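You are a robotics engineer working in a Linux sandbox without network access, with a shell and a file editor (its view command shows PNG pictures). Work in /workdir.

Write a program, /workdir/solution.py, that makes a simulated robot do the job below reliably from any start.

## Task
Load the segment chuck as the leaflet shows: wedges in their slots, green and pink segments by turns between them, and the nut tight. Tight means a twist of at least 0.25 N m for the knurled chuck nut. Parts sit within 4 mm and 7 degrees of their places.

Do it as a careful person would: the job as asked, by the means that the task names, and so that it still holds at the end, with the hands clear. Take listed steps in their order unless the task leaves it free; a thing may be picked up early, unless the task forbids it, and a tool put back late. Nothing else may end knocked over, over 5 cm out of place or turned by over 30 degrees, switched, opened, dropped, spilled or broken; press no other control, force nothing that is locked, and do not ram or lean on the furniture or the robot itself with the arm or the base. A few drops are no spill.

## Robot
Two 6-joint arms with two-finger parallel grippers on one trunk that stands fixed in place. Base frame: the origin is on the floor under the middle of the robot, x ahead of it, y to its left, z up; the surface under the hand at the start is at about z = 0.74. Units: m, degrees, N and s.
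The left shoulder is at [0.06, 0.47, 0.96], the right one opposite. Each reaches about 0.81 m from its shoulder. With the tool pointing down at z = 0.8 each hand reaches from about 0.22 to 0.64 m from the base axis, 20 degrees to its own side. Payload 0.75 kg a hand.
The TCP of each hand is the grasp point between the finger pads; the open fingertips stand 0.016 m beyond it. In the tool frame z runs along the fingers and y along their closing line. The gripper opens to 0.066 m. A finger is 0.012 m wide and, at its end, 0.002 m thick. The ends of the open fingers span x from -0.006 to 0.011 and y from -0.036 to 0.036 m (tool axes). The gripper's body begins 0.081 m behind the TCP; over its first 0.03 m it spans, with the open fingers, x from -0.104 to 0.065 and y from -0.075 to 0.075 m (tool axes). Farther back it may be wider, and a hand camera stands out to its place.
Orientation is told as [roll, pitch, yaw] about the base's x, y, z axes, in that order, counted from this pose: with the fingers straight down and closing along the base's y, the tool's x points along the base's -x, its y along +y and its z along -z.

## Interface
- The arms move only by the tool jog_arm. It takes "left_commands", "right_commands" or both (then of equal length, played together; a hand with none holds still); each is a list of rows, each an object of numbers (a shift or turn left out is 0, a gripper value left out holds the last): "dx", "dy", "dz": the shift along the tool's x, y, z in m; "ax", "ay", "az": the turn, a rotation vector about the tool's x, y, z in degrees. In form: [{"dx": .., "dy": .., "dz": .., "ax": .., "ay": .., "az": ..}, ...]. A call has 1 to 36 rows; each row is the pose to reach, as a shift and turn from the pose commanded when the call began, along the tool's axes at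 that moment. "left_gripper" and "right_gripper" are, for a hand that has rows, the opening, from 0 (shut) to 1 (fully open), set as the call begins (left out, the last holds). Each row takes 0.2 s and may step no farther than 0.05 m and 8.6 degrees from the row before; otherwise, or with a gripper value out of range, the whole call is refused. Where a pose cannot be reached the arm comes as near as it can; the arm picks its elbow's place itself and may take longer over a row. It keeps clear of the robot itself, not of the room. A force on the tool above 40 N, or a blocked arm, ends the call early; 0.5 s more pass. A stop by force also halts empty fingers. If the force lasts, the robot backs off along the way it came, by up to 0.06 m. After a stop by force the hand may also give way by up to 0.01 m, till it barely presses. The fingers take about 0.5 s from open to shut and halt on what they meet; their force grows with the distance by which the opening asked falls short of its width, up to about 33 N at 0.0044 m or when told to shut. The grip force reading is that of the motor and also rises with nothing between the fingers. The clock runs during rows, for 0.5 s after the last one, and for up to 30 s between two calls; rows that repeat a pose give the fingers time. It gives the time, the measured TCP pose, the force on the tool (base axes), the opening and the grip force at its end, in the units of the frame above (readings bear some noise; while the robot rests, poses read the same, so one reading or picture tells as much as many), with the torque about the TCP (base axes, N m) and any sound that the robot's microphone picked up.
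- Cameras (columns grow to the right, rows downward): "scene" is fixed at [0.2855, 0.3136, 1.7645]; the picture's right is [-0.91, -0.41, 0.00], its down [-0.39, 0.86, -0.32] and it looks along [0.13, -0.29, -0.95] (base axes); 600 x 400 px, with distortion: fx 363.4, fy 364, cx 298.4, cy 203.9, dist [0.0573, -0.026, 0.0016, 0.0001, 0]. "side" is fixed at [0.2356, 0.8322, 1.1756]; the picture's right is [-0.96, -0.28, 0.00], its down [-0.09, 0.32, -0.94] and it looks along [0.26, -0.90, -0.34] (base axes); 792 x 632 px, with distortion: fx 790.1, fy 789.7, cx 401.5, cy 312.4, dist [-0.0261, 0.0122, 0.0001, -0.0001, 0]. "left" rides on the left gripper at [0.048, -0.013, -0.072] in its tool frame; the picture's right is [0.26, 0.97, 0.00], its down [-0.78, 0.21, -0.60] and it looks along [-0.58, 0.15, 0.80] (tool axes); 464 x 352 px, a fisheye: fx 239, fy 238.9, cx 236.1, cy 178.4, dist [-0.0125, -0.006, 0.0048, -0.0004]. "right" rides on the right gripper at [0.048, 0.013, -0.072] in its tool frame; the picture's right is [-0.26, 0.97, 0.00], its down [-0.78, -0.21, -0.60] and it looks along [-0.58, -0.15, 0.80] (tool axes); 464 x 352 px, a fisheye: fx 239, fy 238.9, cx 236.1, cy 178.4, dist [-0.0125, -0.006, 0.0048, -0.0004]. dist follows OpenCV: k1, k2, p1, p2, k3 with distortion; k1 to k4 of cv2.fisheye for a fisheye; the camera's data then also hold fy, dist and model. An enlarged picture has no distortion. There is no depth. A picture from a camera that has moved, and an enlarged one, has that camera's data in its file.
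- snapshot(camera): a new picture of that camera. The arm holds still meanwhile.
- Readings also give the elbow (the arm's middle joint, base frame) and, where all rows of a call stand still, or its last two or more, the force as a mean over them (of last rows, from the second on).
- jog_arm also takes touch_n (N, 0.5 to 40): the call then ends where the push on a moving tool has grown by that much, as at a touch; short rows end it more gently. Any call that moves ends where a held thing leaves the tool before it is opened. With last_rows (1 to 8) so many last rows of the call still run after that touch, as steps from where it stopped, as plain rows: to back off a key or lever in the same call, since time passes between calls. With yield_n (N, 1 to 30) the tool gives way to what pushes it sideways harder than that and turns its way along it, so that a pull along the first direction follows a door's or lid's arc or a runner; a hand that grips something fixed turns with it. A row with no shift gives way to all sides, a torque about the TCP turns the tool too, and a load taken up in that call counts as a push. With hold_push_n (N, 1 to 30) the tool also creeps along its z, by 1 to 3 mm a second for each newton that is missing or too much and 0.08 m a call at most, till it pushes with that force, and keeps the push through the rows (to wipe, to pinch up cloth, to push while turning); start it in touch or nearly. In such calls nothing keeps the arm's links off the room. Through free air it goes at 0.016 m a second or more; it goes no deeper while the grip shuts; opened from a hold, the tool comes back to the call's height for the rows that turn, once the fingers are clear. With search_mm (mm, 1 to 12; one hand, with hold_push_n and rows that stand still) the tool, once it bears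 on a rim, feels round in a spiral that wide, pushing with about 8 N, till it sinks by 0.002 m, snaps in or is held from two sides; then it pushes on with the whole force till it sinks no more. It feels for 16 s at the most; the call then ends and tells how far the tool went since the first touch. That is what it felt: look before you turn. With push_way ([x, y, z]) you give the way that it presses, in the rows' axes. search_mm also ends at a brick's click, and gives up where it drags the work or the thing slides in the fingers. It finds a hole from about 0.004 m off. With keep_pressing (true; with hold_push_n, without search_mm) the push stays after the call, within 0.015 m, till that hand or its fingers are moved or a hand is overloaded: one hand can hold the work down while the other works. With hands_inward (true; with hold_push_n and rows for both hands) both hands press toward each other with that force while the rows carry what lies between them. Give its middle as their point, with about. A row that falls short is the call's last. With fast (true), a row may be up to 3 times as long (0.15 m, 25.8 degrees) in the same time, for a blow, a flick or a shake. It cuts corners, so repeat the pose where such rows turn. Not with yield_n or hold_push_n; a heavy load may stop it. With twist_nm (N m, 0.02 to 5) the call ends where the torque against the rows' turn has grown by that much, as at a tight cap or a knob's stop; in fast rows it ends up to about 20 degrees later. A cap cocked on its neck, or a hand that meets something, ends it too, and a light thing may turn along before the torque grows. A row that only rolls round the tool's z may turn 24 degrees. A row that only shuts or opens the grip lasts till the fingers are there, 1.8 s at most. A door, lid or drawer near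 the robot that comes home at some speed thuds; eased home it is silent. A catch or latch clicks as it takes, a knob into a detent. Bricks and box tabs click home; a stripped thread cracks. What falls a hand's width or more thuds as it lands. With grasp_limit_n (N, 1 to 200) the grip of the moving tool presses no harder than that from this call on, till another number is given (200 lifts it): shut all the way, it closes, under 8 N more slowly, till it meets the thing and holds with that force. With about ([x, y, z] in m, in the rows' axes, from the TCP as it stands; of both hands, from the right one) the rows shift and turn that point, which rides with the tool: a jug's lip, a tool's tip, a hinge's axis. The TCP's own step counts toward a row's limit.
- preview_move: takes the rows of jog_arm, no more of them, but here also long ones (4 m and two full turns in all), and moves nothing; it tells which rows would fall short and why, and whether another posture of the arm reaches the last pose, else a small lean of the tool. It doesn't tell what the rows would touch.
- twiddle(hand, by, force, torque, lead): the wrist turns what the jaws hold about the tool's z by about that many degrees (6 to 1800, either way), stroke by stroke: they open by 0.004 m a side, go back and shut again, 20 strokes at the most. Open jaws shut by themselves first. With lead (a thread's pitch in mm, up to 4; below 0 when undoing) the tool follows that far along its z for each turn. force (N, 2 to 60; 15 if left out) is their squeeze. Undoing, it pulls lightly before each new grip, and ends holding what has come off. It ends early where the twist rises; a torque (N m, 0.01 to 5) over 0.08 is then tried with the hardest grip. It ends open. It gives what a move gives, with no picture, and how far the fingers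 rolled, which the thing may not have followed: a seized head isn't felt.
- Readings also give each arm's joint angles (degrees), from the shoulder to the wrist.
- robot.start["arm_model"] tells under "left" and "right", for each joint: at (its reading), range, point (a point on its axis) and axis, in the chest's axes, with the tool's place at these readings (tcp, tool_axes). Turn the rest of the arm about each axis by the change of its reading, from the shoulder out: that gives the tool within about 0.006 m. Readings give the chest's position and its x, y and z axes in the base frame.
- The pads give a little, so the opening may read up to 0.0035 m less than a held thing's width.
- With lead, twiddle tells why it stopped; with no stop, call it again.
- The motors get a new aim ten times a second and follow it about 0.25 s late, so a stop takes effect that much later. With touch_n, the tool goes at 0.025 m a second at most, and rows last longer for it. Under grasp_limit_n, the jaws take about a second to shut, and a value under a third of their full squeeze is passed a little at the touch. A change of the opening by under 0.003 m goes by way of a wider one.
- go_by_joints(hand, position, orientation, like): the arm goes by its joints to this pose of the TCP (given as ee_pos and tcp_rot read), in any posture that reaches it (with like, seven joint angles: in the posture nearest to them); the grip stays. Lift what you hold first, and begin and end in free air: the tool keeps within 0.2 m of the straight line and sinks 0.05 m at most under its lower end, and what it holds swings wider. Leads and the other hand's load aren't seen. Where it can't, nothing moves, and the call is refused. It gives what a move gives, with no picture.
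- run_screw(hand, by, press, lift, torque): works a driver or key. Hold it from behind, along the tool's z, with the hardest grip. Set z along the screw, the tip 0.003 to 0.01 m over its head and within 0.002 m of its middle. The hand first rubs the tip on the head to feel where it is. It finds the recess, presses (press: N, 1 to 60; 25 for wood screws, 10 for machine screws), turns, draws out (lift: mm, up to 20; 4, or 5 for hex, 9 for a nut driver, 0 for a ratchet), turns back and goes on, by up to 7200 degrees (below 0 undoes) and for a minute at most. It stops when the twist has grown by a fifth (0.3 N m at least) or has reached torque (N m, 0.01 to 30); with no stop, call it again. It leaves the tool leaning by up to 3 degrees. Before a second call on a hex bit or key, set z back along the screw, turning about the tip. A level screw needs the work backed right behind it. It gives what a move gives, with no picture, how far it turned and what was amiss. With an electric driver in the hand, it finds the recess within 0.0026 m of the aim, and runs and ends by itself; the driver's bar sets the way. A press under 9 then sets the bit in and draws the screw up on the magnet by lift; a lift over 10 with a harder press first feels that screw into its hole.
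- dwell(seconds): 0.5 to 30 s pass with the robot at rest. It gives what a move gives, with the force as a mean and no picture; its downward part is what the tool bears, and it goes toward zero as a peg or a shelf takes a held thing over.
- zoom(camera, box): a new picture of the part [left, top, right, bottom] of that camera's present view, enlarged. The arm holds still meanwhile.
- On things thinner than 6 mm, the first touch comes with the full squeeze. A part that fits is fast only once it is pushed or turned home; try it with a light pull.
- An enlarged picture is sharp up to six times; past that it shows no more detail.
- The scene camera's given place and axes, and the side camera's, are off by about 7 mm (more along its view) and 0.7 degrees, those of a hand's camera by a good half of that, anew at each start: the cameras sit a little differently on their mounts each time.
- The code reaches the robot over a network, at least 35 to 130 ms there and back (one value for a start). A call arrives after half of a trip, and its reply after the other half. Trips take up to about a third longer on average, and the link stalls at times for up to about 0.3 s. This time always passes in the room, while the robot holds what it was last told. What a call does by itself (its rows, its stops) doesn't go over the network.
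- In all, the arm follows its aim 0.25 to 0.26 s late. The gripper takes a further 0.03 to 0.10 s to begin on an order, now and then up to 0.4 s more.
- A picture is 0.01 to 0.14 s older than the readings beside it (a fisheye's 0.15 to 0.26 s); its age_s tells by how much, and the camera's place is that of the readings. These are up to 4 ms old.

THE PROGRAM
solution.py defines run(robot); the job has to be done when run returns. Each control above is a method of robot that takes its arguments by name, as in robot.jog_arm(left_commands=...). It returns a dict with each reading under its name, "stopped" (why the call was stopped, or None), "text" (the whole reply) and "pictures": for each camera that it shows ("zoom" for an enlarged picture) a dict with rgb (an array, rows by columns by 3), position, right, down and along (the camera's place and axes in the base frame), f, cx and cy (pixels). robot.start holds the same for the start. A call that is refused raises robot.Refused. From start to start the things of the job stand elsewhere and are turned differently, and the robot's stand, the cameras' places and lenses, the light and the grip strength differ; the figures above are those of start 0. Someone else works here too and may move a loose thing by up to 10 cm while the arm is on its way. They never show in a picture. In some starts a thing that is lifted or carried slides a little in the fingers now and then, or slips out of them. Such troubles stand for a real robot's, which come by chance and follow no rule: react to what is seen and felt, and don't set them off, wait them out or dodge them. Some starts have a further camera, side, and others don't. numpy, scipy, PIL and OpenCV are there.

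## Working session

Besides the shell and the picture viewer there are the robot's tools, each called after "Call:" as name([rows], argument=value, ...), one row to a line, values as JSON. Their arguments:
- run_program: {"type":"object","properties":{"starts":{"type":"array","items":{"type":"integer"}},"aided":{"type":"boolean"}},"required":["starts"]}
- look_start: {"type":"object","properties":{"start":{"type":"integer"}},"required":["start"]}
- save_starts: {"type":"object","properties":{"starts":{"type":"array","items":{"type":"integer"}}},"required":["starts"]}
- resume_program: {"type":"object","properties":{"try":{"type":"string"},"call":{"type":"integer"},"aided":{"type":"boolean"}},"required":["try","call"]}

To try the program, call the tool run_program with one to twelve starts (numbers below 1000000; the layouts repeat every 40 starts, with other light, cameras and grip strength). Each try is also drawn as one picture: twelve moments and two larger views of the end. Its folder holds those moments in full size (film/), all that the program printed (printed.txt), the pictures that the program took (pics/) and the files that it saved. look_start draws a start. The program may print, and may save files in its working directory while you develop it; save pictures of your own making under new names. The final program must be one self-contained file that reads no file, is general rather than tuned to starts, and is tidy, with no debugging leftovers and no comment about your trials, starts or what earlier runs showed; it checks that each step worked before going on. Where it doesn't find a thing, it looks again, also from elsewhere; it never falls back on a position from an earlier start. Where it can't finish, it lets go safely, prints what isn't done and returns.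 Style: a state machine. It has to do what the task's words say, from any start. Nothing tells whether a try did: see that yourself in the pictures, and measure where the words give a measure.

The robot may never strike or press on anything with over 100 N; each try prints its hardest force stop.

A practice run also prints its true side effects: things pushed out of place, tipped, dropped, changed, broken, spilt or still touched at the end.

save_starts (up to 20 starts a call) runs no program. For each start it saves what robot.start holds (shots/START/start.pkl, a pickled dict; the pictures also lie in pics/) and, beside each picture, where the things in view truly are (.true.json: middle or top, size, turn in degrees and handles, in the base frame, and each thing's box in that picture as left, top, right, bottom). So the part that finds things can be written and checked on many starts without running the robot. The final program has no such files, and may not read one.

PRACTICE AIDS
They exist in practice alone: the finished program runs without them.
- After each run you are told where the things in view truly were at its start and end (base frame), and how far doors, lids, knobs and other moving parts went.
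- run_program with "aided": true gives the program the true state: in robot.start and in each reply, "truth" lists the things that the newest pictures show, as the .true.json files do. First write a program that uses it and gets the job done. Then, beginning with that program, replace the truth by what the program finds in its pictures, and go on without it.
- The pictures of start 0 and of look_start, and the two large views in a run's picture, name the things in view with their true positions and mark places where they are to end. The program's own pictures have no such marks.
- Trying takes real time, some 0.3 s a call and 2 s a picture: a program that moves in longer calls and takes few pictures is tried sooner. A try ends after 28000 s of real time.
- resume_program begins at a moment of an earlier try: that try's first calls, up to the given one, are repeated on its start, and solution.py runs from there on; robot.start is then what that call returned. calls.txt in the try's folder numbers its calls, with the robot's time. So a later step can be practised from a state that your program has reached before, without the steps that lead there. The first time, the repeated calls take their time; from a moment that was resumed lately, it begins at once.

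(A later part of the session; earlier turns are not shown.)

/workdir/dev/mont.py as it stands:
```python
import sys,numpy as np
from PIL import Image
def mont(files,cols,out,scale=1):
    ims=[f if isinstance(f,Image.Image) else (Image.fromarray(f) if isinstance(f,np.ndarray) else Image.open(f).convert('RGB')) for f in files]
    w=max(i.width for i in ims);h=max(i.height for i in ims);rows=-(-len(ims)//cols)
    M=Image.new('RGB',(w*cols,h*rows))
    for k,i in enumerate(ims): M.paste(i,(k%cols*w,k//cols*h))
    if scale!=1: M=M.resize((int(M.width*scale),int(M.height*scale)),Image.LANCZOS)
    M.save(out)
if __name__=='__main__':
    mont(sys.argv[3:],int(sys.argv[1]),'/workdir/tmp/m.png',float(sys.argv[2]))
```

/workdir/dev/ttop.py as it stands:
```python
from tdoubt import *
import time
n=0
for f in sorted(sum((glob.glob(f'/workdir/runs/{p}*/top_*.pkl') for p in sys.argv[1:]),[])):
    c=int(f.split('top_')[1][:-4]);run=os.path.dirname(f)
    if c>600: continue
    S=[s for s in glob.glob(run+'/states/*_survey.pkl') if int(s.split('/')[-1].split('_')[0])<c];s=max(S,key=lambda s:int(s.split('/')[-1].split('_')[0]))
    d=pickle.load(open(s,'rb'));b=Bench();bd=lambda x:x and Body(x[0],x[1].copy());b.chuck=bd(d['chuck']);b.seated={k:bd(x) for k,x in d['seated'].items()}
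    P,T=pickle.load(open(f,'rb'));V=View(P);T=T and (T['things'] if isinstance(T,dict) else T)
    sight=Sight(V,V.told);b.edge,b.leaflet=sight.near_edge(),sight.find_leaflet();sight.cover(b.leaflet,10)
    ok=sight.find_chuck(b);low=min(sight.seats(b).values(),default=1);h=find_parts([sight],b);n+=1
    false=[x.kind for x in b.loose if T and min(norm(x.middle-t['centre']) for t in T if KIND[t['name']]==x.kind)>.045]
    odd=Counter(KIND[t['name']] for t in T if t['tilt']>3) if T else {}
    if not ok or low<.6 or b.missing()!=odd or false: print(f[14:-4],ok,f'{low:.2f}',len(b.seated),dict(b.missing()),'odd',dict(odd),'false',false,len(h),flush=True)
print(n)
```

```bash
cd /workdir && cat src/i_find.py src/k_job.py
```

```text
# ---------------------------------------------------------------- finding things by colour and outline

# For each colour: its hue, how narrowly that is taken, and the least strength that counts.
HUES = {"brass": (-80 * DEG, 1.4, 0.07), "green": (-152 * DEG, 1.2, 0.08), "red": (20 * DEG, 0.9, 0.04),
        "table": (145 * DEG, 1.4, 0.0)}
COLOUR = {"wedge": "brass", "green": "green", "pink": "red", "plate": "red",
          "chuck": "grey", "collar": "grey", "nut": "grey"}
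FOUND = 0.62                            # the share of its edges that a new find must show
CLEAR = 0.72                            # the same for a seated part to be beyond doubt
SPECK = 35                              # a find of less merit is too small to be believed
SLIDING = (10 * MM, 10 * MM, 0.5 * MM), (0.5 * DEG, 0.5 * DEG, 10 * DEG)
TUMBLING = 12 * MM, 12 * DEG

Find = namedtuple("Find", "merit support body")


def top_view(robot):
    """The table from straight above, a millimetre a pixel, put together from enlarged scene pictures."""
    height, width = robot.start["pictures"]["scene"]["rgb"].shape[:2]
    rows, columns = np.mgrid[:880, :1360]
    points = np.dstack([1.0 - rows * MM, 0.68 - columns * MM, np.full(rows.shape, TABLE_Z)])
    colours, weights = 0.0, 1e-6
    for corner in itertools.product((0, 0.325, 0.65), repeat=2):
        box = np.r_[corner, np.add(corner, 0.35)] * (width, height, width, height)
        view = View(robot.zoom(camera="scene", box=[round(side) for side in box.tolist()])["pictures"]["zoom"])
        pixels = view.project(apply(inverse(view.told), points))
        weight = np.clip(np.minimum(pixels, view.size - 1 - pixels).min(-1), 0, 30)[..., None]
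        colours, weights = colours + sample(view.rgb, pixels, cv2.INTER_CUBIC) * weight, weights + weight
    eye = view.told[:3, 3]
    return View({"rgb": (colours / weights).astype(np.uint8), "f": (eye[2] - TABLE_Z) / MM, "cx": (0.68 - eye[1]) / MM,
                 "cy": (1.0 - eye[0]) / MM, "position": eye, "right": -Y, "down": -X, "along": -UP})


def local_mean(image, mask):
    sums = [cv2.blur(np.float32(values), (401, 401)) for values in (image * mask, mask)]
    return (sums[0] + 0.05 * sums[0].mean() / (sums[1].mean() + 1e-6)) / (sums[1] + 0.05)


def tumbled(kind):
    """Like resting, for a part that has fallen into the chuck, where it may lean any way."""
    if kind in ROUND:
        downs = [rot(Y * tilt) @ -UP for tilt in np.arange(0, 91, 18) * DEG]
    else:
        downs = [heading(np.array(k * 2.4)) * np.sqrt(1 - z * z) - UP * z for k, z in enumerate(np.linspace(1, 0, 40))]
    return [(R, 0.03 + 0.6 * SHAPES[kind].radius) for down in downs for R in turns_with(down, kind)]


def caught(body):
    """The two ways that a part may lean in its place, with one end on a ledge."""
    middle = body.shape.middle
    return [body.at(body.T @ pose(middle + UP * 0.006, rot(Y * tilt)) @ pose(-middle)) for tilt in (-0.25, 0.25)]


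class Sight:
    """One picture, whose pixels vote by their colour for each kind of thing until a found thing covers them."""

    def __init__(self, view, camera):
        self.view, self.camera = view, camera
        rgb = cv2.GaussianBlur(view.rgb.astype(np.float32), (0, 0), 1.0)
        red, green, blue = np.log(rgb + 6).transpose(2, 0, 1)
        glare = np.clip(rgb.max(-1) / 40 - 5, 0, 1)
        depths = {}
        for colour, (hue, narrowness, least) in HUES.items():
            along = (red - green + 1j * (blue - green)) * np.complex64(np.exp(-1j * hue))
            depths[colour] = (along.real - narrowness * abs(along.imag)) * (1 + glare) - least
        cloth = depths.pop("table")
        plain = cloth > 0.6 * np.percentile(cloth, 85)
        light = green - local_mean(green, plain)
        likeness = cloth / np.maximum(local_mean(cloth, plain), 0.05)
        things = np.clip(3 - 5 * likeness + 5 * np.maximum(light - 0.15, 0), -1, 1)
        bare = cv2.morphologyEx(np.uint8((things < 0) & (light > -0.7)), cv2.MORPH_OPEN, np.ones((9, 9)))
        patches = cv2.connectedComponents(bare)[1]
        areas = np.bincount(patches.ravel()) * (np.arange(patches.max() + 1) > 0)
        self.table = (areas > 0.2 * areas.max())[patches]
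        self.ground = self.hull([np.argwhere(self.table)[:, ::-1]])
        self.basin = np.zeros_like(self.ground)
        colours = {colour: np.clip(depth / 0.04, -1, 1) for colour, depth in depths.items()}
        coloured = np.max(list(colours.values()), 0)
        least = np.maximum(np.where(coloured > 0, -0.2, -1), glare * (things > 0) - 1).astype(np.float32)
        self.votes = {colour: np.maximum(votes, least) for colour, votes in colours.items()}
        self.votes["grey"] = np.minimum(things, -np.minimum(coloured, 0.2)) * self.ground
        self.votes["any"] = things * self.ground
        pixels = np.dstack(np.meshgrid(*map(np.arange, view.size)))
        self.silence(~(view.shows(pixels, -1) & view.rgb.any(-1)), self.votes)
        for rider in view.riders:
            self.cover(rider.at(camera @ rider.T))

    def hull(self, point_sets, size=None):
        mask = np.zeros((self.view.size if size is None else size)[::-1], np.float32)
        for points in filter(len, point_sets):
            cv2.fillConvexPoly(mask, cv2.convexHull(points.round().astype(np.int32)), 1)
        return mask

    def pixels(self, points):
        return self.view.project(apply(inverse(self.camera), points))

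    def outlines(self, body):
        pieces = [solid[2] for solid in body.shape.solids] + body.shape.rim
        return [self.pixels(apply(body.T, corners)) for corners in pieces]

    def silence(self, mask, colours):
        for colour in colours:
            self.votes[colour][mask] = 0

    def cover(self, body, margin=3, spare=()):
        """Silences a found body's colour within its outline, though not where the spared bodies lie on it."""
        mask = cv2.dilate(self.hull(self.outlines(body)), np.ones((2 * margin + 1,) * 2))
        spared = cv2.erode(self.hull([piece for other in spare for piece in self.outlines(other)]), np.ones((7, 7)))
        self.silence(mask > spared, [COLOUR[body.kind]] if body.kind in COLOUR else self.votes)
        self.votes["grey"] = np.minimum(self.votes["grey"], 1 - mask / 2)   # a glaring face passes for grey

    def cover_known(self, bench):
        for body in bench.obstacles():
            self.cover(body, 10 if body is bench.leaflet else 3, bench.seated.values() if body is bench.chuck else ())
        self.basin = cv2.dilate(self.hull(self.outlines(bench.chuck) if bench.chuck else []), np.ones((41, 41)))
        self.ground = np.maximum(self.ground, self.basin)

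    def tally(self, body, others):
        """The sum of the votes within a body's outline, and the least that will do, as far as others hide it."""
        votes = self.votes[COLOUR[body.kind]][self.hull(self.outlines(body)) > 0]
        if COLOUR[body.kind] == "grey" and abs(body.T[2, 2]) < 0.5:   # upright steel faces mirror the table
            votes = np.maximum(votes, -0.1)
        points = apply(body.T, body.shape.edges[:, :3])
        bare = unhidden(points, self.camera[:3, 3], [other for other in others if other.kind != "chuck"], body).mean()
        return votes.sum(), np.count_nonzero(votes) * max(0.5 * bare - 0.2, 0.03)

    def moved_to(self, body, pixel, height):
        return body.at(shifted(body.T, self.view.on_plane(self.camera, pixel, height) - body.middle))

    def slide(self, colour, body, reach):
        """The most votes that a body's outline gathers within so many of its sizes, and the body slid there."""
        outlines = self.outlines(body)
        low, high = np.concatenate(outlines).min(0), np.concatenate(outlines).max(0)
        scale = (high - low).max() / 64
        size, border = np.ceil((high - low) / scale).astype(int) + 1, round(64 * reach)
        window = cv2.warpAffine(self.votes[colour], np.c_[np.eye(2) * scale, low - border * scale],
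                                (size + 2 * border).tolist(), flags=cv2.INTER_LINEAR | cv2.WARP_INVERSE_MAP)
        stencil = self.hull([(outline - low) / scale for outline in outlines], size)
        _, most, _, place = cv2.minMaxLoc(cv2.matchTemplate(window, stencil, cv2.TM_CCORR))
        pixel = self.pixels(body.middle) + np.subtract(place, border) * scale
        return most * scale ** 2, self.moved_to(body, pixel, body.middle[2])

    def seeds(self, colour, radius):
        """Pixels in the thick of what is left of a colour, the best first."""
        size = radius * self.view.focus[0] / (self.camera[2, 3] - TABLE_Z)
        rest = self.ground.copy()
        while True:
            field = np.maximum(self.votes[colour], 0)
            for _ in range(2):
                field = cv2.blur(field, (round(2 * size),) * 2)
            _, most, _, seed = cv2.minMaxLoc(field * rest)
            if most < 0.3:
                return
            cv2.circle(rest, seed, round(2.5 * size), 0, -1)
            yield np.array(seed, float)

    def near_edge(self):
        """The x of the table's near edge, in a top view."""
        widths = self.table.sum(1)
        pixel = np.array([0, np.flatnonzero(widths >= 0.3 * widths.max()).max()])
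        return self.view.on_plane(self.camera, pixel, TABLE_Z)[0]

    def find_leaflet(self):
        bodies = [Body("leaflet", flat_pose(0.7, 0, yaw)) for yaw in np.arange(-45, 46, 3) * DEG]
        for reach in (0.8, 0.15, 0.08):
            counts, bodies = zip(*(self.slide("any", body, reach) for body in bodies))
        return bodies[np.argmax(counts)]

    def find_chuck(self, bench):
        """Looks for the chuck with the parts that it holds; tells whether it shows."""
        load = [part.at(inverse(bench.chuck.T) @ part.T) for part in bench.seated.values()]
        chuck = Body("chuck", flat_pose(0, 0, yaw_of(bench.chuck.T) if bench.chuck else 0))
        turns = np.arange(-180, 180, 6) * DEG if load else np.arange(-30, 30, 6) * DEG
        for seed in itertools.islice(self.seeds("any", 0.06), 3):
            chuck = self.moved_to(chuck, seed, chuck.middle[2])
            for reach in (0.4, 0.1):
                chuck = self.slide("any", chuck, reach)[1]
            poses = [chuck.T @ pose(R=rot(UP * turn)) for turn in turns]
            if load:
                agreement = [np.mean([self.votes_on_top(part.at(T @ part.T)) for part in load]) for T in poses]
                poses = [poses[np.argmax(agreement - 0.1 * abs(turns))]]
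            support, T = max((self.fit_chuck(T, load) for T in poses), key=lambda found: found[0])
            if support > SEEN:
                bench.move_chuck(T)
                return True
        return False

    def votes_on_top(self, part, others=()):
        top = part.shape.corners[part.shape.corners[:, 2] > HEIGHT[part.kind] - MM]
        points = apply(part.T, 0.7 * top + 0.3 * top.mean(0))
        votes = sample(self.votes[COLOUR[part.kind]], self.pixels(points)[None])[0]
        return (votes * unhidden(points, self.camera[:3, 3], others, part)).mean()

    def fit_chuck(self, T, load):
        back = inverse(self.camera)
        bodies = [Body("chuck", T)] + [part.at(T @ part.T) for part in load]
        room = spread((6 * MM, 6 * MM, 0), (0, 0, 5 * DEG), apply(back, T[:3, 3]), back[:3, :3])
        fit = fit_edges(self.view, self.camera, room, bodies, [FIXED] * len(bodies), reaches=WIDE_IN)
        return total(fit) / max(fit.counts.sum(), 60), self.camera @ inverse(fit.camera) @ T

    def seats(self, bench):
        """For each place in view, the share of its part's edges that is found."""
        parts = list(bench.seated.values())
        fit = fit_edges(self.view, self.camera, FIXED, parts, [SEATED_SPREAD] * len(parts),
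                        [bench.chuck, *bench.loose], CLOSE_IN)
        return {place: support * (self.votes_on_top(part, parts + bench.loose) > -0.5)
                for place, part, support, count in zip(bench.seated, parts, fit.support, fit.counts) if count >= 25}

    def guesses(self, kind, seed, lies):
        """The few unlike poses at which a part's outline best covers the colour round a seed."""
        slid = [self.slide(COLOUR[kind], self.moved_to(Body(kind, pose(R=R)), seed, TABLE_Z + height), 0.45)
                for R, height in lies]
        bodies = []
        for _, body in sorted(slid, key=lambda found: -found[0]):
            if len(bodies) < 4 + len(lies) // 80 and all(norm(difference(body.T, other.T)[3:]) > 25 * DEG
                                                         for other in bodies):
                bodies.append(self.slide(COLOUR[kind], body, 0.1)[1])
        return bodies


def try_guess(sights, bench, body, freedom):
    """Fits a guess to the first picture and holds it against the others; it must also rest on something."""
    gathered, edges, supports = 0.0, 0, []
    for i, sight in enumerate(sights):
        room = spread(*freedom, body.shape.middle, body.T[:3, :3].T) / (8 if i else 1)
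        fit = fit_edges(sight.view, sight.camera, FIXED, [body], [room], bench.bodies(),
                        STEP_DOWN if i else (9, 9) + WIDE_IN)
        votes, least = sight.tally(fit.bodies[0], bench.bodies())
        if fit.counts[0] >= 15:
            body = fit.bodies[0]
            gathered, edges = gathered + votes, edges + fit.counts[0]
            supports.append(fit.support[0] if votes > least else 0)
    points = apply(body.T, np.r_[body.shape.corners, body.shape.edges[:, :3]])
    gap = min([points[:, 2].min() - TABLE_Z] + [other.distance(points).min() for other in bench.bodies()])
    support = np.mean(supports) if edges >= 40 and min(supports) > SEEN and abs(gap) < 7 * MM else 0
    return Find(gathered * support ** 3, support, body)


def find_parts(sights, bench, least=FOUND):
    """Adds the missing parts that these pictures show to the bench; gives the points that want a closer look.

    One picture will do for a part that stands on the table; any other is taken only from two.
    """
    for sight in sights:
        sight.cover_known(bench)
    hints = []
    for kind, first in itertools.product(("plate", "green", "pink", "wedge", "green", "nut", "collar"), sights):
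        order = sorted(sights, key=lambda sight: sight is not first)
        for seed in itertools.islice(first.seeds(COLOUR[kind], 0.35 * SHAPES[kind].radius), 6 + bench.missing()[kind]):
            if not bench.missing()[kind]:
                break
            groups = [(first.guesses(kind, seed, resting(kind)), SLIDING, 1.15)]
            if len(sights) > 1 and first.basin[int(seed[1]), int(seed[0])]:
                placed = sorted((Body(kind, bench.place_pose(place)) for place in bench.free_places(kind)),
                                key=lambda body: norm(first.pixels(body.middle) - seed))
                groups += [(placed[:1], SLIDING, 1.2), (sum(map(caught, placed[:1]), []), TUMBLING, 1.1),
                           (first.guesses(kind, seed, resting(kind, LEVELS.get(kind, FLOOR))), SLIDING, 1.15),
                           (first.guesses(kind, seed, tumbled(kind)), TUMBLING, 1.0)]
< truncated lines 259-426 >
...     sights = [Sight(*shot) for shot in shots]
        if self.lost:
            sights[0].cover(bench.leaflet, 10)
            self.lost = not sights[0].find_chuck(bench)
            return self.search
        self.viewpoints[:0] = [(hint, *STANCES[1]) for hint in find_parts(sights, bench)[:1]
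                               if turns is STANCES[0][0] and norm(hint - point) < 0.25]
        if self.unsure and steady and not bench.missing() and norm(point - bench.chuck.middle) < 0.01:
            self.unsure = False
            if ("plate", 0) not in bench.seated:
                review_seats(shots, bench)
        return self.search

    def calibrate(self):
        """Lets a hand look at the chuck from two sides, which shows how far its readings are off."""
        arm, chuck = min(self.arms, key=lambda arm: arm.trust), self.bench.chuck
        arm.forget()
        good = 0
        for turn, back in FIRST_LOOKS:
            self.overlook(arm, chuck.middle, turn * DEG, back, 0.15 if good else 0.19)
            good += look(arm, self.bench, chuck)
            if good == 2:
                arm.trust = FULL_TRUST
                return self.search
        raise Trouble("the chuck does not show as it should")

    def plan(self):
        bench = self.bench
        kind = bench.next_kind()
        self.tries = 0 if len(bench.seated) > self.progress else self.tries + 1
        self.progress = max(self.progress, len(bench.seated))
        if self.finished or self.tries > MOST_TRIES:
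            return self.rest
        if self.lost:
            raise Trouble("the chuck is not found")
        if kind is None:
            return self.reach_nut
        bench.lane = []
        if self.tries > MOST_TRIES / 2:
            bench.handled = None
        self.pick = cheapest(stray_pick(bench, self.arms, part) for part in bench.loose if not bench.stands_free(part))
        if not self.pick and len(bench.seated) in CHECKPOINTS and not self.inspected:
            self.inspected = self.unsure = True
            return self.survey
        if not self.pick and not bench.seated and self.drags < 3:
            self.pick = self.plan_lane()
        self.pick = (self.pick or plan_pick(bench, self.arms, kind)
                     or cheapest(push_pick(bench, self.arms, part) for part in bench.loose if part.kind == kind)
                     or clearing_pick(bench, self.arms, kind))
        if not self.pick:
            raise Trouble(f"no {kind} is found within reach")
        return self.take

    def plan_lane(self):
        """The pick that slides the empty chuck within both arms' reach, or clears its way, if there is need."""
        bench = self.bench
        self.spot, pick, in_way = plan_drag(bench, self.arms)
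        if in_way:
            way = self.spot - bench.chuck.T[:3, 3]
            bench.lane = [bench.chuck.at(shifted(bench.chuck.T, way * k / 4)) for k in range(1, 5)]
            pick = relay_pick(bench, self.arms, in_way[0])
        if not pick:
            bench.lane = []
        return pick

    def take(self):
        bench, (_, arm, part, hold, width, _) = self.bench, self.pick
        bench.handled = part
        top = TABLE_Z + RIM_TOP if part is bench.chuck else apply(part.T, part.shape.corners)[:, 2].max()
        over = UP * (top + 0.012 - apply(part.T @ hold, hand_points(width))[:, 2].min())
        self.travel(arm, shifted(part.T @ hold, over + UP * 0.02), opening(width))
        self.expect(arm, part)
        for _ in range(3):
            arm.move(shifted(part.T @ hold, over), stride=FAST)
            self.expect(arm, part)
            if arm.miss(arm.within_reach(shifted(part.T @ hold, over)), PAD) < 4 * MM:
                break
        if part.kind == "nut" and other_way_up(arm, bench, part):
            part.T = upended(part).T
            return self.plan
        goal = part.T @ hold
        arm.settle(arm.within_reach(shifted(goal, over)), min(2.5 * MM, (opening(width) - width) / 3), PAD)
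        if arm.sink(goal) < 0.007:
            arm.settle(goal, 1.3 * MM, PAD)
        if arm.miss(goal, PAD) > 3.5 * MM:
            bench.mishaps.append(goal)
            raise Trouble(f"the fingers did not get round the {part.kind}")
        if width == 0:
            return self.push
        arm.ease()
        arm.grip(0)
        if not max(width - 0.017, 0.003) < arm.gap < width + 0.008:
            raise Trouble(f"the fingers did not close on the {part.kind}")
        if part is bench.chuck:
            return self.drag
        bench.remove(part)
        arm.carry(part.at(part.T @ hold @ inverse(squared(part.kind, hold))), apply(hold, PAD))
        arm.move(shifted(arm.tool, UP * 0.022))
        if arm.gap < 0.006:
            raise Trouble(f"the {part.kind} slipped out of the fingers")
        return self.seat if self.pick.place else self.set_down

    def push(self):
        arm, part = self.pick.arm, self.pick.part
        way = unit((part.middle - apply(arm.tool, PAD)) * (1, 1, 0))
        self.bench.mishaps.append(arm.tool)
        arm.follow(arm.path([shifted(arm.tool, way * PUSH)], SLOW))
        arm.move(shifted(arm.tool, UP * 0.03 - way * 0.01))
        return self.survey

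    def drag(self):
        """Pulls the chuck along its lane, easing its weight; the motors lead by what the pull bends the arm."""
        arm, bench = self.pick.arm, self.bench
        self.drags += 1
        start = arm.tool
        way = self.spot - bench.chuck.T[:3, 3]
        lead = arm.chain.jacobian(arm.q)[:3].T @ ((unit(way) * DRAG_PULL + UP * DRAG_LIFT) @ start[:3, :3]) / STIFFNESS
        for _ in range(int(norm(way) / 0.02) + 4):
            done = (arm.tool - start)[:3, 3] @ unit(way)
            if done > norm(way) - 0.006 or abs(lead[0]) > 6.5 * DEG:
                break
            try:
                arm.follow(arm.path([shifted(start, unit(way) * min(done + 0.022, norm(way)))], SLOW), lead=lead)
            except Trouble:
                break
            lead = arm.command - arm.q - arm.sag - arm.play * arm.way
        bench.chuck.T = shifted(bench.chuck.T, (arm.tool - start)[:3, 3] * (1, 1, 0))
        arm.relax()
        self.let_go(arm, 0.026, 0.03)
        return self.survey

    def seat(self):
        bench, arm, name = self.bench, self.pick.arm, self.pick.place
        place = PLACES[name]

        def aim(height, aside=0.0):
            return at_height(goal @ pose(offset + X * aside), height) @ inverse(arm.load.T)

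        def best_pose():
            cost, poses = seating_costs(bench, arm, name, inverse(arm.load.T)[None], np.array([self.pick.width]))
            return poses[0] if np.isfinite(cost[0]) else None

        def foot():
            return (arm.tool @ arm.load.T)[2, 3] - TABLE_Z

        def swivel():
            return norm(difference(inverse(self.pick.tool), arm.load.T)[3:])

        for attempt, offset in enumerate(RETRY_OFFSETS):
            goal = best_pose()
            if goal is None:
                break
            if attempt == 0:
                self.travel(arm, aim(place.hover + 0.012, place.aside))
            else:
                arm.move(shifted(arm.tool, UP * (place.hover + 0.004 - foot())))
            for _ in range(4):
                self.expect(arm, bench.chuck)
                hover = aim(place.hover, place.aside)
                if swivel() > MOST_SWIVEL or arm.miss(arm.within_reach(hover), arm.load.T[:3, 3]) < 3 * MM:
                    break
                arm.move(hover)
            if swivel() > MOST_SWIVEL or best_pose() is None:
                break
            if name[0] not in ROUND:
                goal = bench.place_pose(name)
            arm.move(*[aim(place.gate + 0.0035, place.aside)] * (place.aside != 0), aim(place.gate))
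            self.expect(arm, bench.chuck)
            for _ in range(3):
                if arm.miss(aim(min(foot(), place.gate + MM)), arm.load.T[:3, 3]) > 0.7 * MM:
                    lower = min(foot() - 0.7 * MM, place.gate)
                    arm.move(aim(lower if lower > place.ledges[0] + MM else place.gate))
            if name[0] == "nut":
                if arm.sink(aim(STUD_TOP - 0.007)) > 1.5 * MM:   # it has met the thread
                    return self.start_nut
                break
            entered = all(arm.sink(aim(ledge - 0.0055), 0.003) < 0.0035 for ledge in place.ledges)
            if entered and self.press_home(arm, goal):
                part = bench.seated[name] = arm.load.at(goal)
                self.inspected = False
                self.let_go(arm, arm.gap + 0.009, 0.035)
                if not (look(arm, bench, part) and bench.place_of(part)):
                    del bench.seated[name]
                    raise Trouble(f"the {part.kind} does not show in its place")
                return self.plan
        arm.move(shifted(arm.tool, UP * (place.hover + 0.004 - foot())))
        self.unsure = True
        return self.set_down

    def press_home(self, arm, goal):
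        """Lowers the held part straight down until it stands; tells whether it has got to the goal's height."""
        for _ in range(3):
            left = (arm.tool @ arm.load.T - goal)[2, 3]
            arm.follow(arm.path([shifted(arm.tool, -UP * (max(left, 0) + 0.004))], SLOW))
            left = (arm.tool @ arm.load.T - goal)[2, 3]
            if arm.bears or -1.5 * MM < left < MM:
                break
            arm.hang_free()
        return left < 0.0045

    def set_down(self):
        """Stands the held part on a free spot. If this hold allows none, the hand returns to where it took the part."""
        bench, arm = self.bench, self.pick.arm
        staging = Staging(bench, self.arms, arm.load.at(arm.tool @ arm.load.T))
        goal = landing = staging.best(arm, inverse(arm.load.T), arm.gap)[1]
        if goal is None:
            goal = self.pick.part.T
            landing = goal @ self.pick.tool @ arm.load.T
            landing = shifted(landing, UP * (self.pick.part.bottom - arm.load.at(landing).bottom))

        def aim(height):
            return shifted(landing, UP * height) @ inverse(arm.load.T)

        self.travel(arm, aim(0.03))
        look(arm, bench)
        arm.move(aim(0.012))
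        look(arm, bench)
        arm.settle(aim(0.010), 2 * MM)
        if arm.sink(aim(-0.004)) < 0.002:
            arm.sink(shifted(arm.tool, -UP * 0.006))
        arm.ease()
        part = arm.load.at(goal)
        bench.loose.append(part)
        self.let_go(arm, arm.gap + 0.016, 0.04)
        self.expect(arm, part)
        return self.survey if self.unsure else self.plan

    def start_nut(self):
        """Turns the nut on to its thread, and tries it with a light pull."""
        arm, bench = self.pick.arm, self.bench
        before = arm.q[5]
        if arm.roll(STROKE - before, ROLL / 2, 2 * SNUG):
            arm.roll(before - arm.q[5], ROLL / 2)
        low = arm.tool
        arm.follow(arm.path([shifted(low, UP * 0.008)], SLOW))
        if (arm.tool - low)[2, 3] > 0.0045 and arm.force[2] > -10:
            arm.move(shifted(arm.tool, UP * 0.012))
            raise Trouble("the nut did not take the thread")
        arm.relax()
        bench.seated["nut", 0] = arm.load.at(at_height(bench.chuck.T, (low @ arm.load.T)[2, 3] - TABLE_Z - MM))
        arm.load = None
        return self.grip_nut

    def reach_nut(self):
        nut = self.bench.seated["nut", 0]
        poses = [pose(nut.T[:3, 3] + UP * 0.05, facing(arm, nut.middle)) for arm in self.arms]
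        arm, goal = min(zip(self.arms, poses), key=lambda pair: pair[0].strain(pair[1]))
        self.pick = Pick(0, arm, nut, None, None, ("nut", 0))
        self.travel(arm, goal, NUT_OPENING)
        arm.move(goal)
        self.expect(arm, nut)
        return self.grip_nut

    def grip_nut(self):
        arm, nut = self.pick.arm, self.bench.seated["nut", 0]
        arm.grip(NUT_OPENING)
        arm.roll(-STROKE - arm.q[5], ROLL)
        self.expect(arm, nut)
        goal = pose(nut.T[:3, 3] + UP * NUT_GRIP, rot(np.cross(arm.tool[:3, 2], -UP)) @ arm.tool[:3, :3])
        arm.settle(goal, 1.5 * MM, tries=3)
        if arm.miss(goal) > 3.5 * MM:
            raise Trouble("the fingers did not get round the nut")
        arm.grip(0)
        if not 0.035 < arm.gap < 0.046:
            raise Trouble("the fingers did not close on the nut")
        return self.tighten if self.snug else self.turn_nut

    def turn_nut(self):
        """One stroke of the wrist, which ends early where the nut comes down on the collar."""
        arm, nut = self.pick.arm, self.bench.seated["nut", 0]
        before = arm.q[5]
        self.snug = arm.roll(STROKE - before, ROLL, SNUG)
        nut.T = shifted(nut.T, -UP * PITCH * (arm.q[5] - before) / (2 * np.pi))
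        self.strokes += 1
        if self.strokes > 16:
            return self.finish
        if not self.snug:
            self.idle_twists.append(arm.twist)
        return self.grip_nut

    def tighten(self):
        """Turns in small steps until the twist is ample or the fingers slip."""
        arm = self.pick.arm
        idle = np.clip(np.median(self.idle_twists or [0.12]), 0.05, 0.2)
        twists, peaks = [0.0], [0.0]
        while peaks[-1] < AMPLE and len(peaks) < 40 and (len(peaks) < 8 or peaks[-1] > peaks[-6] + 0.02):
            arm.roll(4 * DEG, 3 * DEG)
            twists.append(arm.twist - idle)
            peaks.append(max(peaks[-1], np.mean(twists[-2:])))
        arm.relax()
        self.twist = max(self.twist, peaks[-1])
        self.snug = peaks[-1] > SNUG
        self.strokes += 1
        return self.finish if self.twist > ENOUGH or self.strokes > 16 else self.grip_nut

    def finish(self):
        arm, nut = self.pick.arm, self.bench.seated["nut", 0]
        self.let_go(arm, NUT_OPENING, 0.04)
        self.expect(arm, nut)
        if nut.T[2, 3] > TABLE_Z + COLLAR_TOP + 0.004:
            self.twist = 0.0
        self.finished = True
        return self.survey

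    def rest(self):
        for arm in self.arms:
            self.park(arm)
        return None

    def recover(self):
        """Puts down what a hand still holds, frees the hands and takes stock anew."""
        bench = self.bench
        for arm in self.arms:
            arm.read(self.robot.dwell(seconds=0.5))
            self.unsure |= bool(bench.seated) and norm((arm.tool[:3, 3] - bench.chuck.middle)[:2]) < 0.2
            if arm.load and arm.gap > 0.006:
                bench.mishaps.append(arm.tool)
                part = arm.load.at(arm.tool @ arm.load.T)
                if part.bottom > TABLE_Z + 0.003 and not bench.place_of(part) and self.tries < MOST_TRIES + 3:
                    arm.move(shifted(arm.tool, UP * 0.03))
                    return self.set_down
                bench.add(part)
            if not arm.parked:
                self.let_go(arm, max(arm.gap + 0.009 * arm.shut, 0.02), 0.03)
        return self.survey


def run(robot):
    job = Job(robot)
    job.run(job.survey)
```

```bash
cd /workdir && cat dev/ld.py; cat dev/tdoubt.py; sed -n 255,285p src/i_find.py; sed -n 1,142p src/k_job.py
```

```text
import glob,sys,pickle,json,os
sys.path.insert(0,'/workdir/dev')
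from mont import mont
for _f in sorted(glob.glob('/workdir/src/[a-y]_*.py')): exec(compile(open(_f).read(),_f,'exec'))
np.set_printoptions(linewidth=200,suppress=True,precision=2)
KIND={'chuck body':'chuck','brass wedge':'wedge','coarse grinding segment':'green','fine grinding segment':'pink','clamp plate':'plate','thrust collar':'collar','knurled chuck nut':'nut'}
def truth(s): return [Body(KIND[t['name']],flat_pose(*t['centre'][:2],t['yaw']*DEG)) for t in json.load(open(f'/workdir/shots/{s%40}/pics/000_scene.true.json'))['things']]
def overlay(view,camera,bodies,others=(),k=2,gamma=.7):
    im=cv2.resize((255*(view.rgb/255.)**gamma).astype(np.uint8),None,fx=k,fy=k,interpolation=cv2.INTER_CUBIC)
    for b in bodies:
        P,_,_=visible_edges(view,camera,b,list(bodies)+list(others))
        if len(P):
            for p in view.project(apply(inverse(camera)@b.T,P)):
                cv2.circle(im,tuple(int(round(x)) for x in ((p+.5)*k-.5)),1,(255,0,255) if b.kind!='finger' else (0,255,255),-1)
    return im
def rpy2R(r): return Rotation.from_euler('xyz',r,degrees=True).as_matrix()@np.diag([-1.,1,-1])
def toolof(r,a): return pose(r[a+'_ee_pos'],rpy2R(r[a+'_tcp_rot']))

def wrap(angle, period=2*np.pi): return (angle+period/2)%period-period/2
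from ld import *
def mkbench(st):
    b=Bench();bd=lambda x:x and Body(x[0],x[1].copy())
    b.chuck=bd(st['chuck']);b.leaflet=bd(st['leaflet']);b.edge=st['edge'];b.loose=[bd(x) for x in st['loose']];b.seated={k:bd(x) for k,x in st['seated'].items()};return b
def sights(run,f):
    st,n,cams=pickle.load(open(f,'rb'));out=[]
    for k,cam in zip((n-1,n),cams):
        d,r=pickle.load(open(f'{run}/looks/{k:03d}.pkl','rb'));v=View(list(r['pictures'].values())[0]);v.riders=finger_bodies(inverse(d['mount']),d['gap']);out.append(Sight(v,cam))
    return mkbench(st),out,r
def things(r):
    T=r['truth'];return T['things'] if isinstance(T,dict) else T
def good(part,T):
    t=min((t for t in T if KIND[t['name']]==part.kind),key=lambda t:norm(part.middle-t['centre']),default=None)
    return t is not None and norm(part.middle-t['centre'])<.012 and t['tilt']<4 and abs(part.middle[2]-t['centre'][2])<.004
if __name__=='__main__':
  for f in sorted(sum((glob.glob(f'/workdir/runs/{p}*/find_*.pkl') for p in sys.argv[1:]),[])):
    run=os.path.dirname(f);b,S,r=sights(run,f);parts=list(b.seated.values())
    if not parts or norm((S[0].camera[:3,3]-b.chuck.middle)[:2])>.25: continue
    res=[]
    for s in S:
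        fit=fit_edges(s.view,s.camera,FIXED,parts,[SEATED_SPREAD]*len(parts),[b.chuck],CLOSE_IN)
        res.append([(su,c,s.votes_on_top(p,parts)) for p,su,c in zip(parts,fit.support,fit.counts)])
    print(f[14:-4],' '.join(p.kind[:1]+('' if good(p,things(r)) else 'BAD')+'/'.join(f'{x[i][0]*100:.0f}' if x[i][1]>=25 else '-' for x in res) for i,p in enumerate(parts)))
                                key=lambda body: norm(first.pixels(body.middle) - seed))
                groups += [(placed[:1], SLIDING, 1.2), (sum(map(caught, placed[:1]), []), TUMBLING, 1.1),
                           (first.guesses(kind, seed, resting(kind, LEVELS.get(kind, FLOOR))), SLIDING, 1.15),
                           (first.guesses(kind, seed, tumbled(kind)), TUMBLING, 1.0)]
            find = max(((try_guess(order, bench, body, freedom), favour) for bodies, freedom, favour in groups
                        for body in bodies), key=lambda pair: pair[0].merit * pair[1])[0]
            if find.support > least and find.merit > SPECK and (len(sights) > 1 or bench.stands_free(find.body)):
                bench.add(find.body)
                for sight in sights:
                    sight.cover(find.body)
            else:
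                hints.append((kind, first.view.on_plane(first.camera, seed, TABLE_Z + 0.03)))
    points = []
    for kind, point in hints:
        if bench.missing()[kind] and all(norm(point - other) > 0.07 for other in points):
            points.append(point)
    return points


def review_seats(shots, bench):
    """Seeks a pose that fits better for each seated part that shows poorly, for it may lean or have been knocked."""
    seats = [Sight(*shot).seats(bench) for shot in shots]
    for place, part in list(bench.seated.items()):
        supports = [seen[place] for seen in seats if place in seen]
        if supports and np.mean(supports) < CLEAR and not bench.missing():
            del bench.seated[place]
            find_parts([Sight(*shot) for shot in shots], bench, max(FOUND, np.mean(supports) + 0.08))
            if bench.missing() and max(supports) > SEEN:
                bench.seated[place] = part


# ---------------------------------------------------------------- the job

DRAG_PULL, DRAG_LIFT = 9.0, 7.0
STROKE, ROLL = 165 * DEG, 24 * DEG      # the wrist's way to either side, and its turn in a row
PITCH = 1.75 * MM
NUT_GRIP, NUT_OPENING = 0.014, 0.057    # the TCP's height over the nut's foot, and the gap that clears it
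SNUG, TIGHT, ENOUGH, AMPLE = 0.15, 0.25, 0.33, 0.42   # twists on the nut, N m
MOST_SWIVEL = 15 * DEG                  # a part that has turned farther in the fingers is taken anew
CHECKPOINTS = ORDER.index("green"), ORDER.index("plate")   # with so many parts in, all seats are looked over
MOST_TRIES = 18
FULL_TRUST = 3
STANCES = [((-32, 32), 0.11), ((-65, 10), 0.05), ((65, -10), 0.05)]   # two turns of a hand, and how far back it stands
FIRST_LOOKS = [(25, 0.11), (-25, 0.11), (0, 0.07), (50, 0.08), (-50, 0.08)]
SWEEP = [np.array([x, y, TABLE_Z]) for y in (0.45, 0.15, -0.15, -0.45) for x in (0.36, 0.60)]
RETRY_OFFSETS = np.array([(0, 0, 0), (0, 0, 0), (0.5, 0.8, 0), (0.5, -0.8, 0), (-0.8, 0, 0)]) * MM


def facing(arm, point):
    """The tool's axes with the fingers down and the camera looking toward a point."""
    way = point - arm.chain.shoulder
    return rot(UP * np.arctan2(way[1], way[0])) * (-1, 1, -1)


def at_height(T, height):
    return shifted(T, UP * (TABLE_Z + height - T[2, 3]))


class Job:
    """The state machine: each state does one step, checks it and gives the next state."""

    def __init__(self, robot):
        self.robot = robot
        self.arms = [Arm(robot, side) for side in ("left", "right")]
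        self.bench = Bench()
        self.lost = True          # whether the chuck is still to be found
        self.unsure = False       # whether the seated parts want a closer look
        self.viewpoints = []
        self.inspected = False
        self.pick = None
        self.spot = None
        self.drags = 0
        self.progress = 0         # the most parts that have been in place
        self.tries = 0            # picks and troubles since then
        self.strokes = 0
        self.idle_twists = []
        self.snug = False
        self.twist = 0.0          # the most that the nut has been tightened with, once it was down
        self.finished = False

    def run(self, state):
        while state and self.tries < MOST_TRIES + 6:
            try:
                state = state()
            except Exception as trouble:   # whatever it is, the hands are first freed safely
                print(f"Trouble: {trouble}.")
                self.tries += 1
                state = self.recover
        self.report()

    def report(self):
        placed = Counter(part.kind for part in self.bench.seated.values())
        undone = [f"{count} {kind} not in place" for kind, count in (Counter(ORDER) - placed).items()]
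        if not self.finished or self.twist < TIGHT:
            undone.append("nut not tight")
        if self.unsure:
            undone.append("not every seat is confirmed")
        print("Not done: " + ", ".join(undone) if undone else f"Done: the nut is tight at {self.twist:.2f} N m.")

    # -- steps that the states share

    def park(self, arm):
        if not arm.parked:
            spot = arm.chain.shoulder + (0.17, np.sign(arm.chain.shoulder[1]) * 0.17, 0.03)
            arm.move(*route(arm, self.bench, pose(spot, facing(arm, spot))), stride=FAST)
            arm.parked = True

    def travel(self, arm, goal, gap=None):
        """Goes to over the goal; the fingers are set only once they are clear of everything."""
        for other in self.arms:
            if other is not arm:
                self.park(other)
        way = route(arm, self.bench, goal)
        if gap is not None and len(way) > 1:
            arm.move(way.pop(0), stride=FAST)
        arm.move(*way, stride=FAST, gap=gap)

    def expect(self, arm, body):
        if not look(arm, self.bench, body):
            arm.trust -= 1
            raise Trouble(f"the {body.kind} does not show as it should")
        arm.trust = FULL_TRUST

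    def overlook(self, arm, point, turn, back, height):
        """Brings the open hand to where its camera looks down at a point."""
        R = rot(UP * turn) @ facing(arm, point)
        goal = at_height(pose(point + R[:, 0] * back, R), height)
        while arm.solve(goal)[1] < 0.04:
            goal = shifted(goal, facing(arm, goal[:3, 3])[:, 0] * 0.01)
        self.travel(arm, goal, OPEN)

    def let_go(self, arm, gap, rise):
        if arm.load:
            self.bench.handled = arm.load.at(arm.tool @ arm.load.T)
        arm.grip(gap)
        arm.load = None
        arm.move(shifted(arm.tool, UP * rise))

    # -- states

    def survey(self):
        """Takes stock with the scene camera, and notes where a hand's camera should look for what it misses."""
        bench = self.bench
        for arm in self.arms:
            self.park(arm)
        view = top_view(self.robot)
        sight = Sight(view, view.told)
        bench.edge, bench.leaflet, bench.loose = sight.near_edge(), sight.find_leaflet(), []
        sight.cover(bench.leaflet, 10)
        self.lost = not sight.find_chuck(bench)
        self.unsure |= not self.lost and min(sight.seats(bench).values(), default=1) < FOUND
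        hints = find_parts([sight], bench) + ([bench.chuck.middle] if self.unsure else [])
        self.viewpoints = [(point, *stance) for stance in STANCES for point in hints[:3]]
        self.viewpoints += [(point, *STANCES[0]) for point in [body.middle for body in bench.bodies()[:1]] + SWEEP]
        return self.search

    def search(self):
        """Looks from two sides with a hand's camera at the next viewpoint, as long as anything is amiss."""
        bench = self.bench
        if not self.lost and min(arm.trust for arm in self.arms) <= 0:
            return self.calibrate
        if not self.viewpoints or not (self.lost or self.unsure or bench.missing()) or self.tries > MOST_TRIES:
            return self.plan
        point, turns, back = self.viewpoints.pop(0)
        arm = min(self.arms, key=lambda arm: norm(point - arm.chain.shoulder))
        shots, steady = [], True
        for turn in turns:
            self.overlook(arm, point, turn * DEG, back, 0.17)
            view = arm.picture()
            steady &= look(arm, bench, view=view)
            shots.append((view, arm.camera))
        sights = [Sight(*shot) for shot in shots]
        if self.lost:
```

```bash
cd /workdir && sed -i "s#sorted(glob.glob('/workdir/src/\[a-y\]_\*.py'))#sorted(glob.glob(os.environ.get('SRC','/workdir/src')+'/[a-y]_*.py'))#" dev/ld.py && grep -n SRC dev/ld.py && (cd dev && SRC=/workdir/tmp/src_v12 timeout 500 python3 ttop.py 039 > ../tmp/tt39o.txt 2>&1 & cd dev && SRC=/workdir/tmp/src_v12 timeout 500 python3 ttop.py 035 > ../tmp/tt35o.txt 2>&1 & wait); diff tmp/tt39.txt tmp/tt39o.txt; diff tmp/tt35.txt tmp/tt35o.txt
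```

```text
4:for _f in sorted(glob.glob(os.environ.get('SRC','/workdir/src')+'/[a-y]_*.py')): exec(compile(open(_f).read(),_f,'exec'))
1,5d0
< 039_start348/top_011 True 1.00 0 {'nut': 1} odd {} false [] 2
< 039_start348/top_047 True 1.00 0 {'nut': 1} odd {} false [] 2
< 039_start348/top_208 True 0.81 5 {'nut': 1} odd {} false [] 2
< 039_start348/top_236 True 0.80 6 {'nut': 1} odd {} false [] 2
< 039_start348/top_443 True 0.83 12 {'nut': 1} odd {} false [] 2
9,10d3
< 039_start352/top_205 True 0.74 6 {'nut': 1} odd {} false [] 2
< 039_start352/top_385 True 0.75 12 {'nut': 1} odd {} false [] 2
5,13c5,11
< 035_start340/top_011 True 1.00 0 {'collar': 1, 'nut': 1} odd {} false [] 2
< 035_start340/top_049 True 1.00 0 {'collar': 1, 'nut': 1} odd {} false [] 2
< 035_start340/top_079 True 1.00 0 {'wedge': 1, 'collar': 1, 'nut': 1} odd {} false [] 3
< 035_start340/top_168 True 0.86 2 {'collar': 1, 'nut': 1} odd {} false [] 2
< 035_start340/top_214 True 0.77 3 {'collar': 1, 'nut': 1} odd {} false [] 2
< 035_start340/top_404 True 0.79 10 {'collar': 1, 'nut': 1} odd {} false [] 2
< 035_start340/top_465 True 0.00 12 {'collar': 1, 'nut': 1} odd {} false [] 2
< 035_start345/top_270 True 0.74 7 {'nut': 1} odd {} false [] 2
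< 035_start345/top_427 True 0.79 12 {'nut': 1} odd {} false [] 2
---
> 035_start340/top_011 True 1.00 0 {'collar': 1} odd {} false [] 1
> 035_start340/top_049 True 1.00 0 {'collar': 1} odd {} false [] 1
> 035_start340/top_079 True 1.00 0 {'wedge': 1, 'collar': 1} odd {} false [] 2
> 035_start340/top_168 True 0.86 2 {'collar': 1} odd {} false [] 1
> 035_start340/top_214 True 0.77 3 {'collar': 1} odd {} false [] 1
> 035_start340/top_404 True 0.79 10 {'collar': 1} odd {} false [] 1
> 035_start340/top_465 True 0.00 12 {'collar': 1} odd {} false [] 1
```

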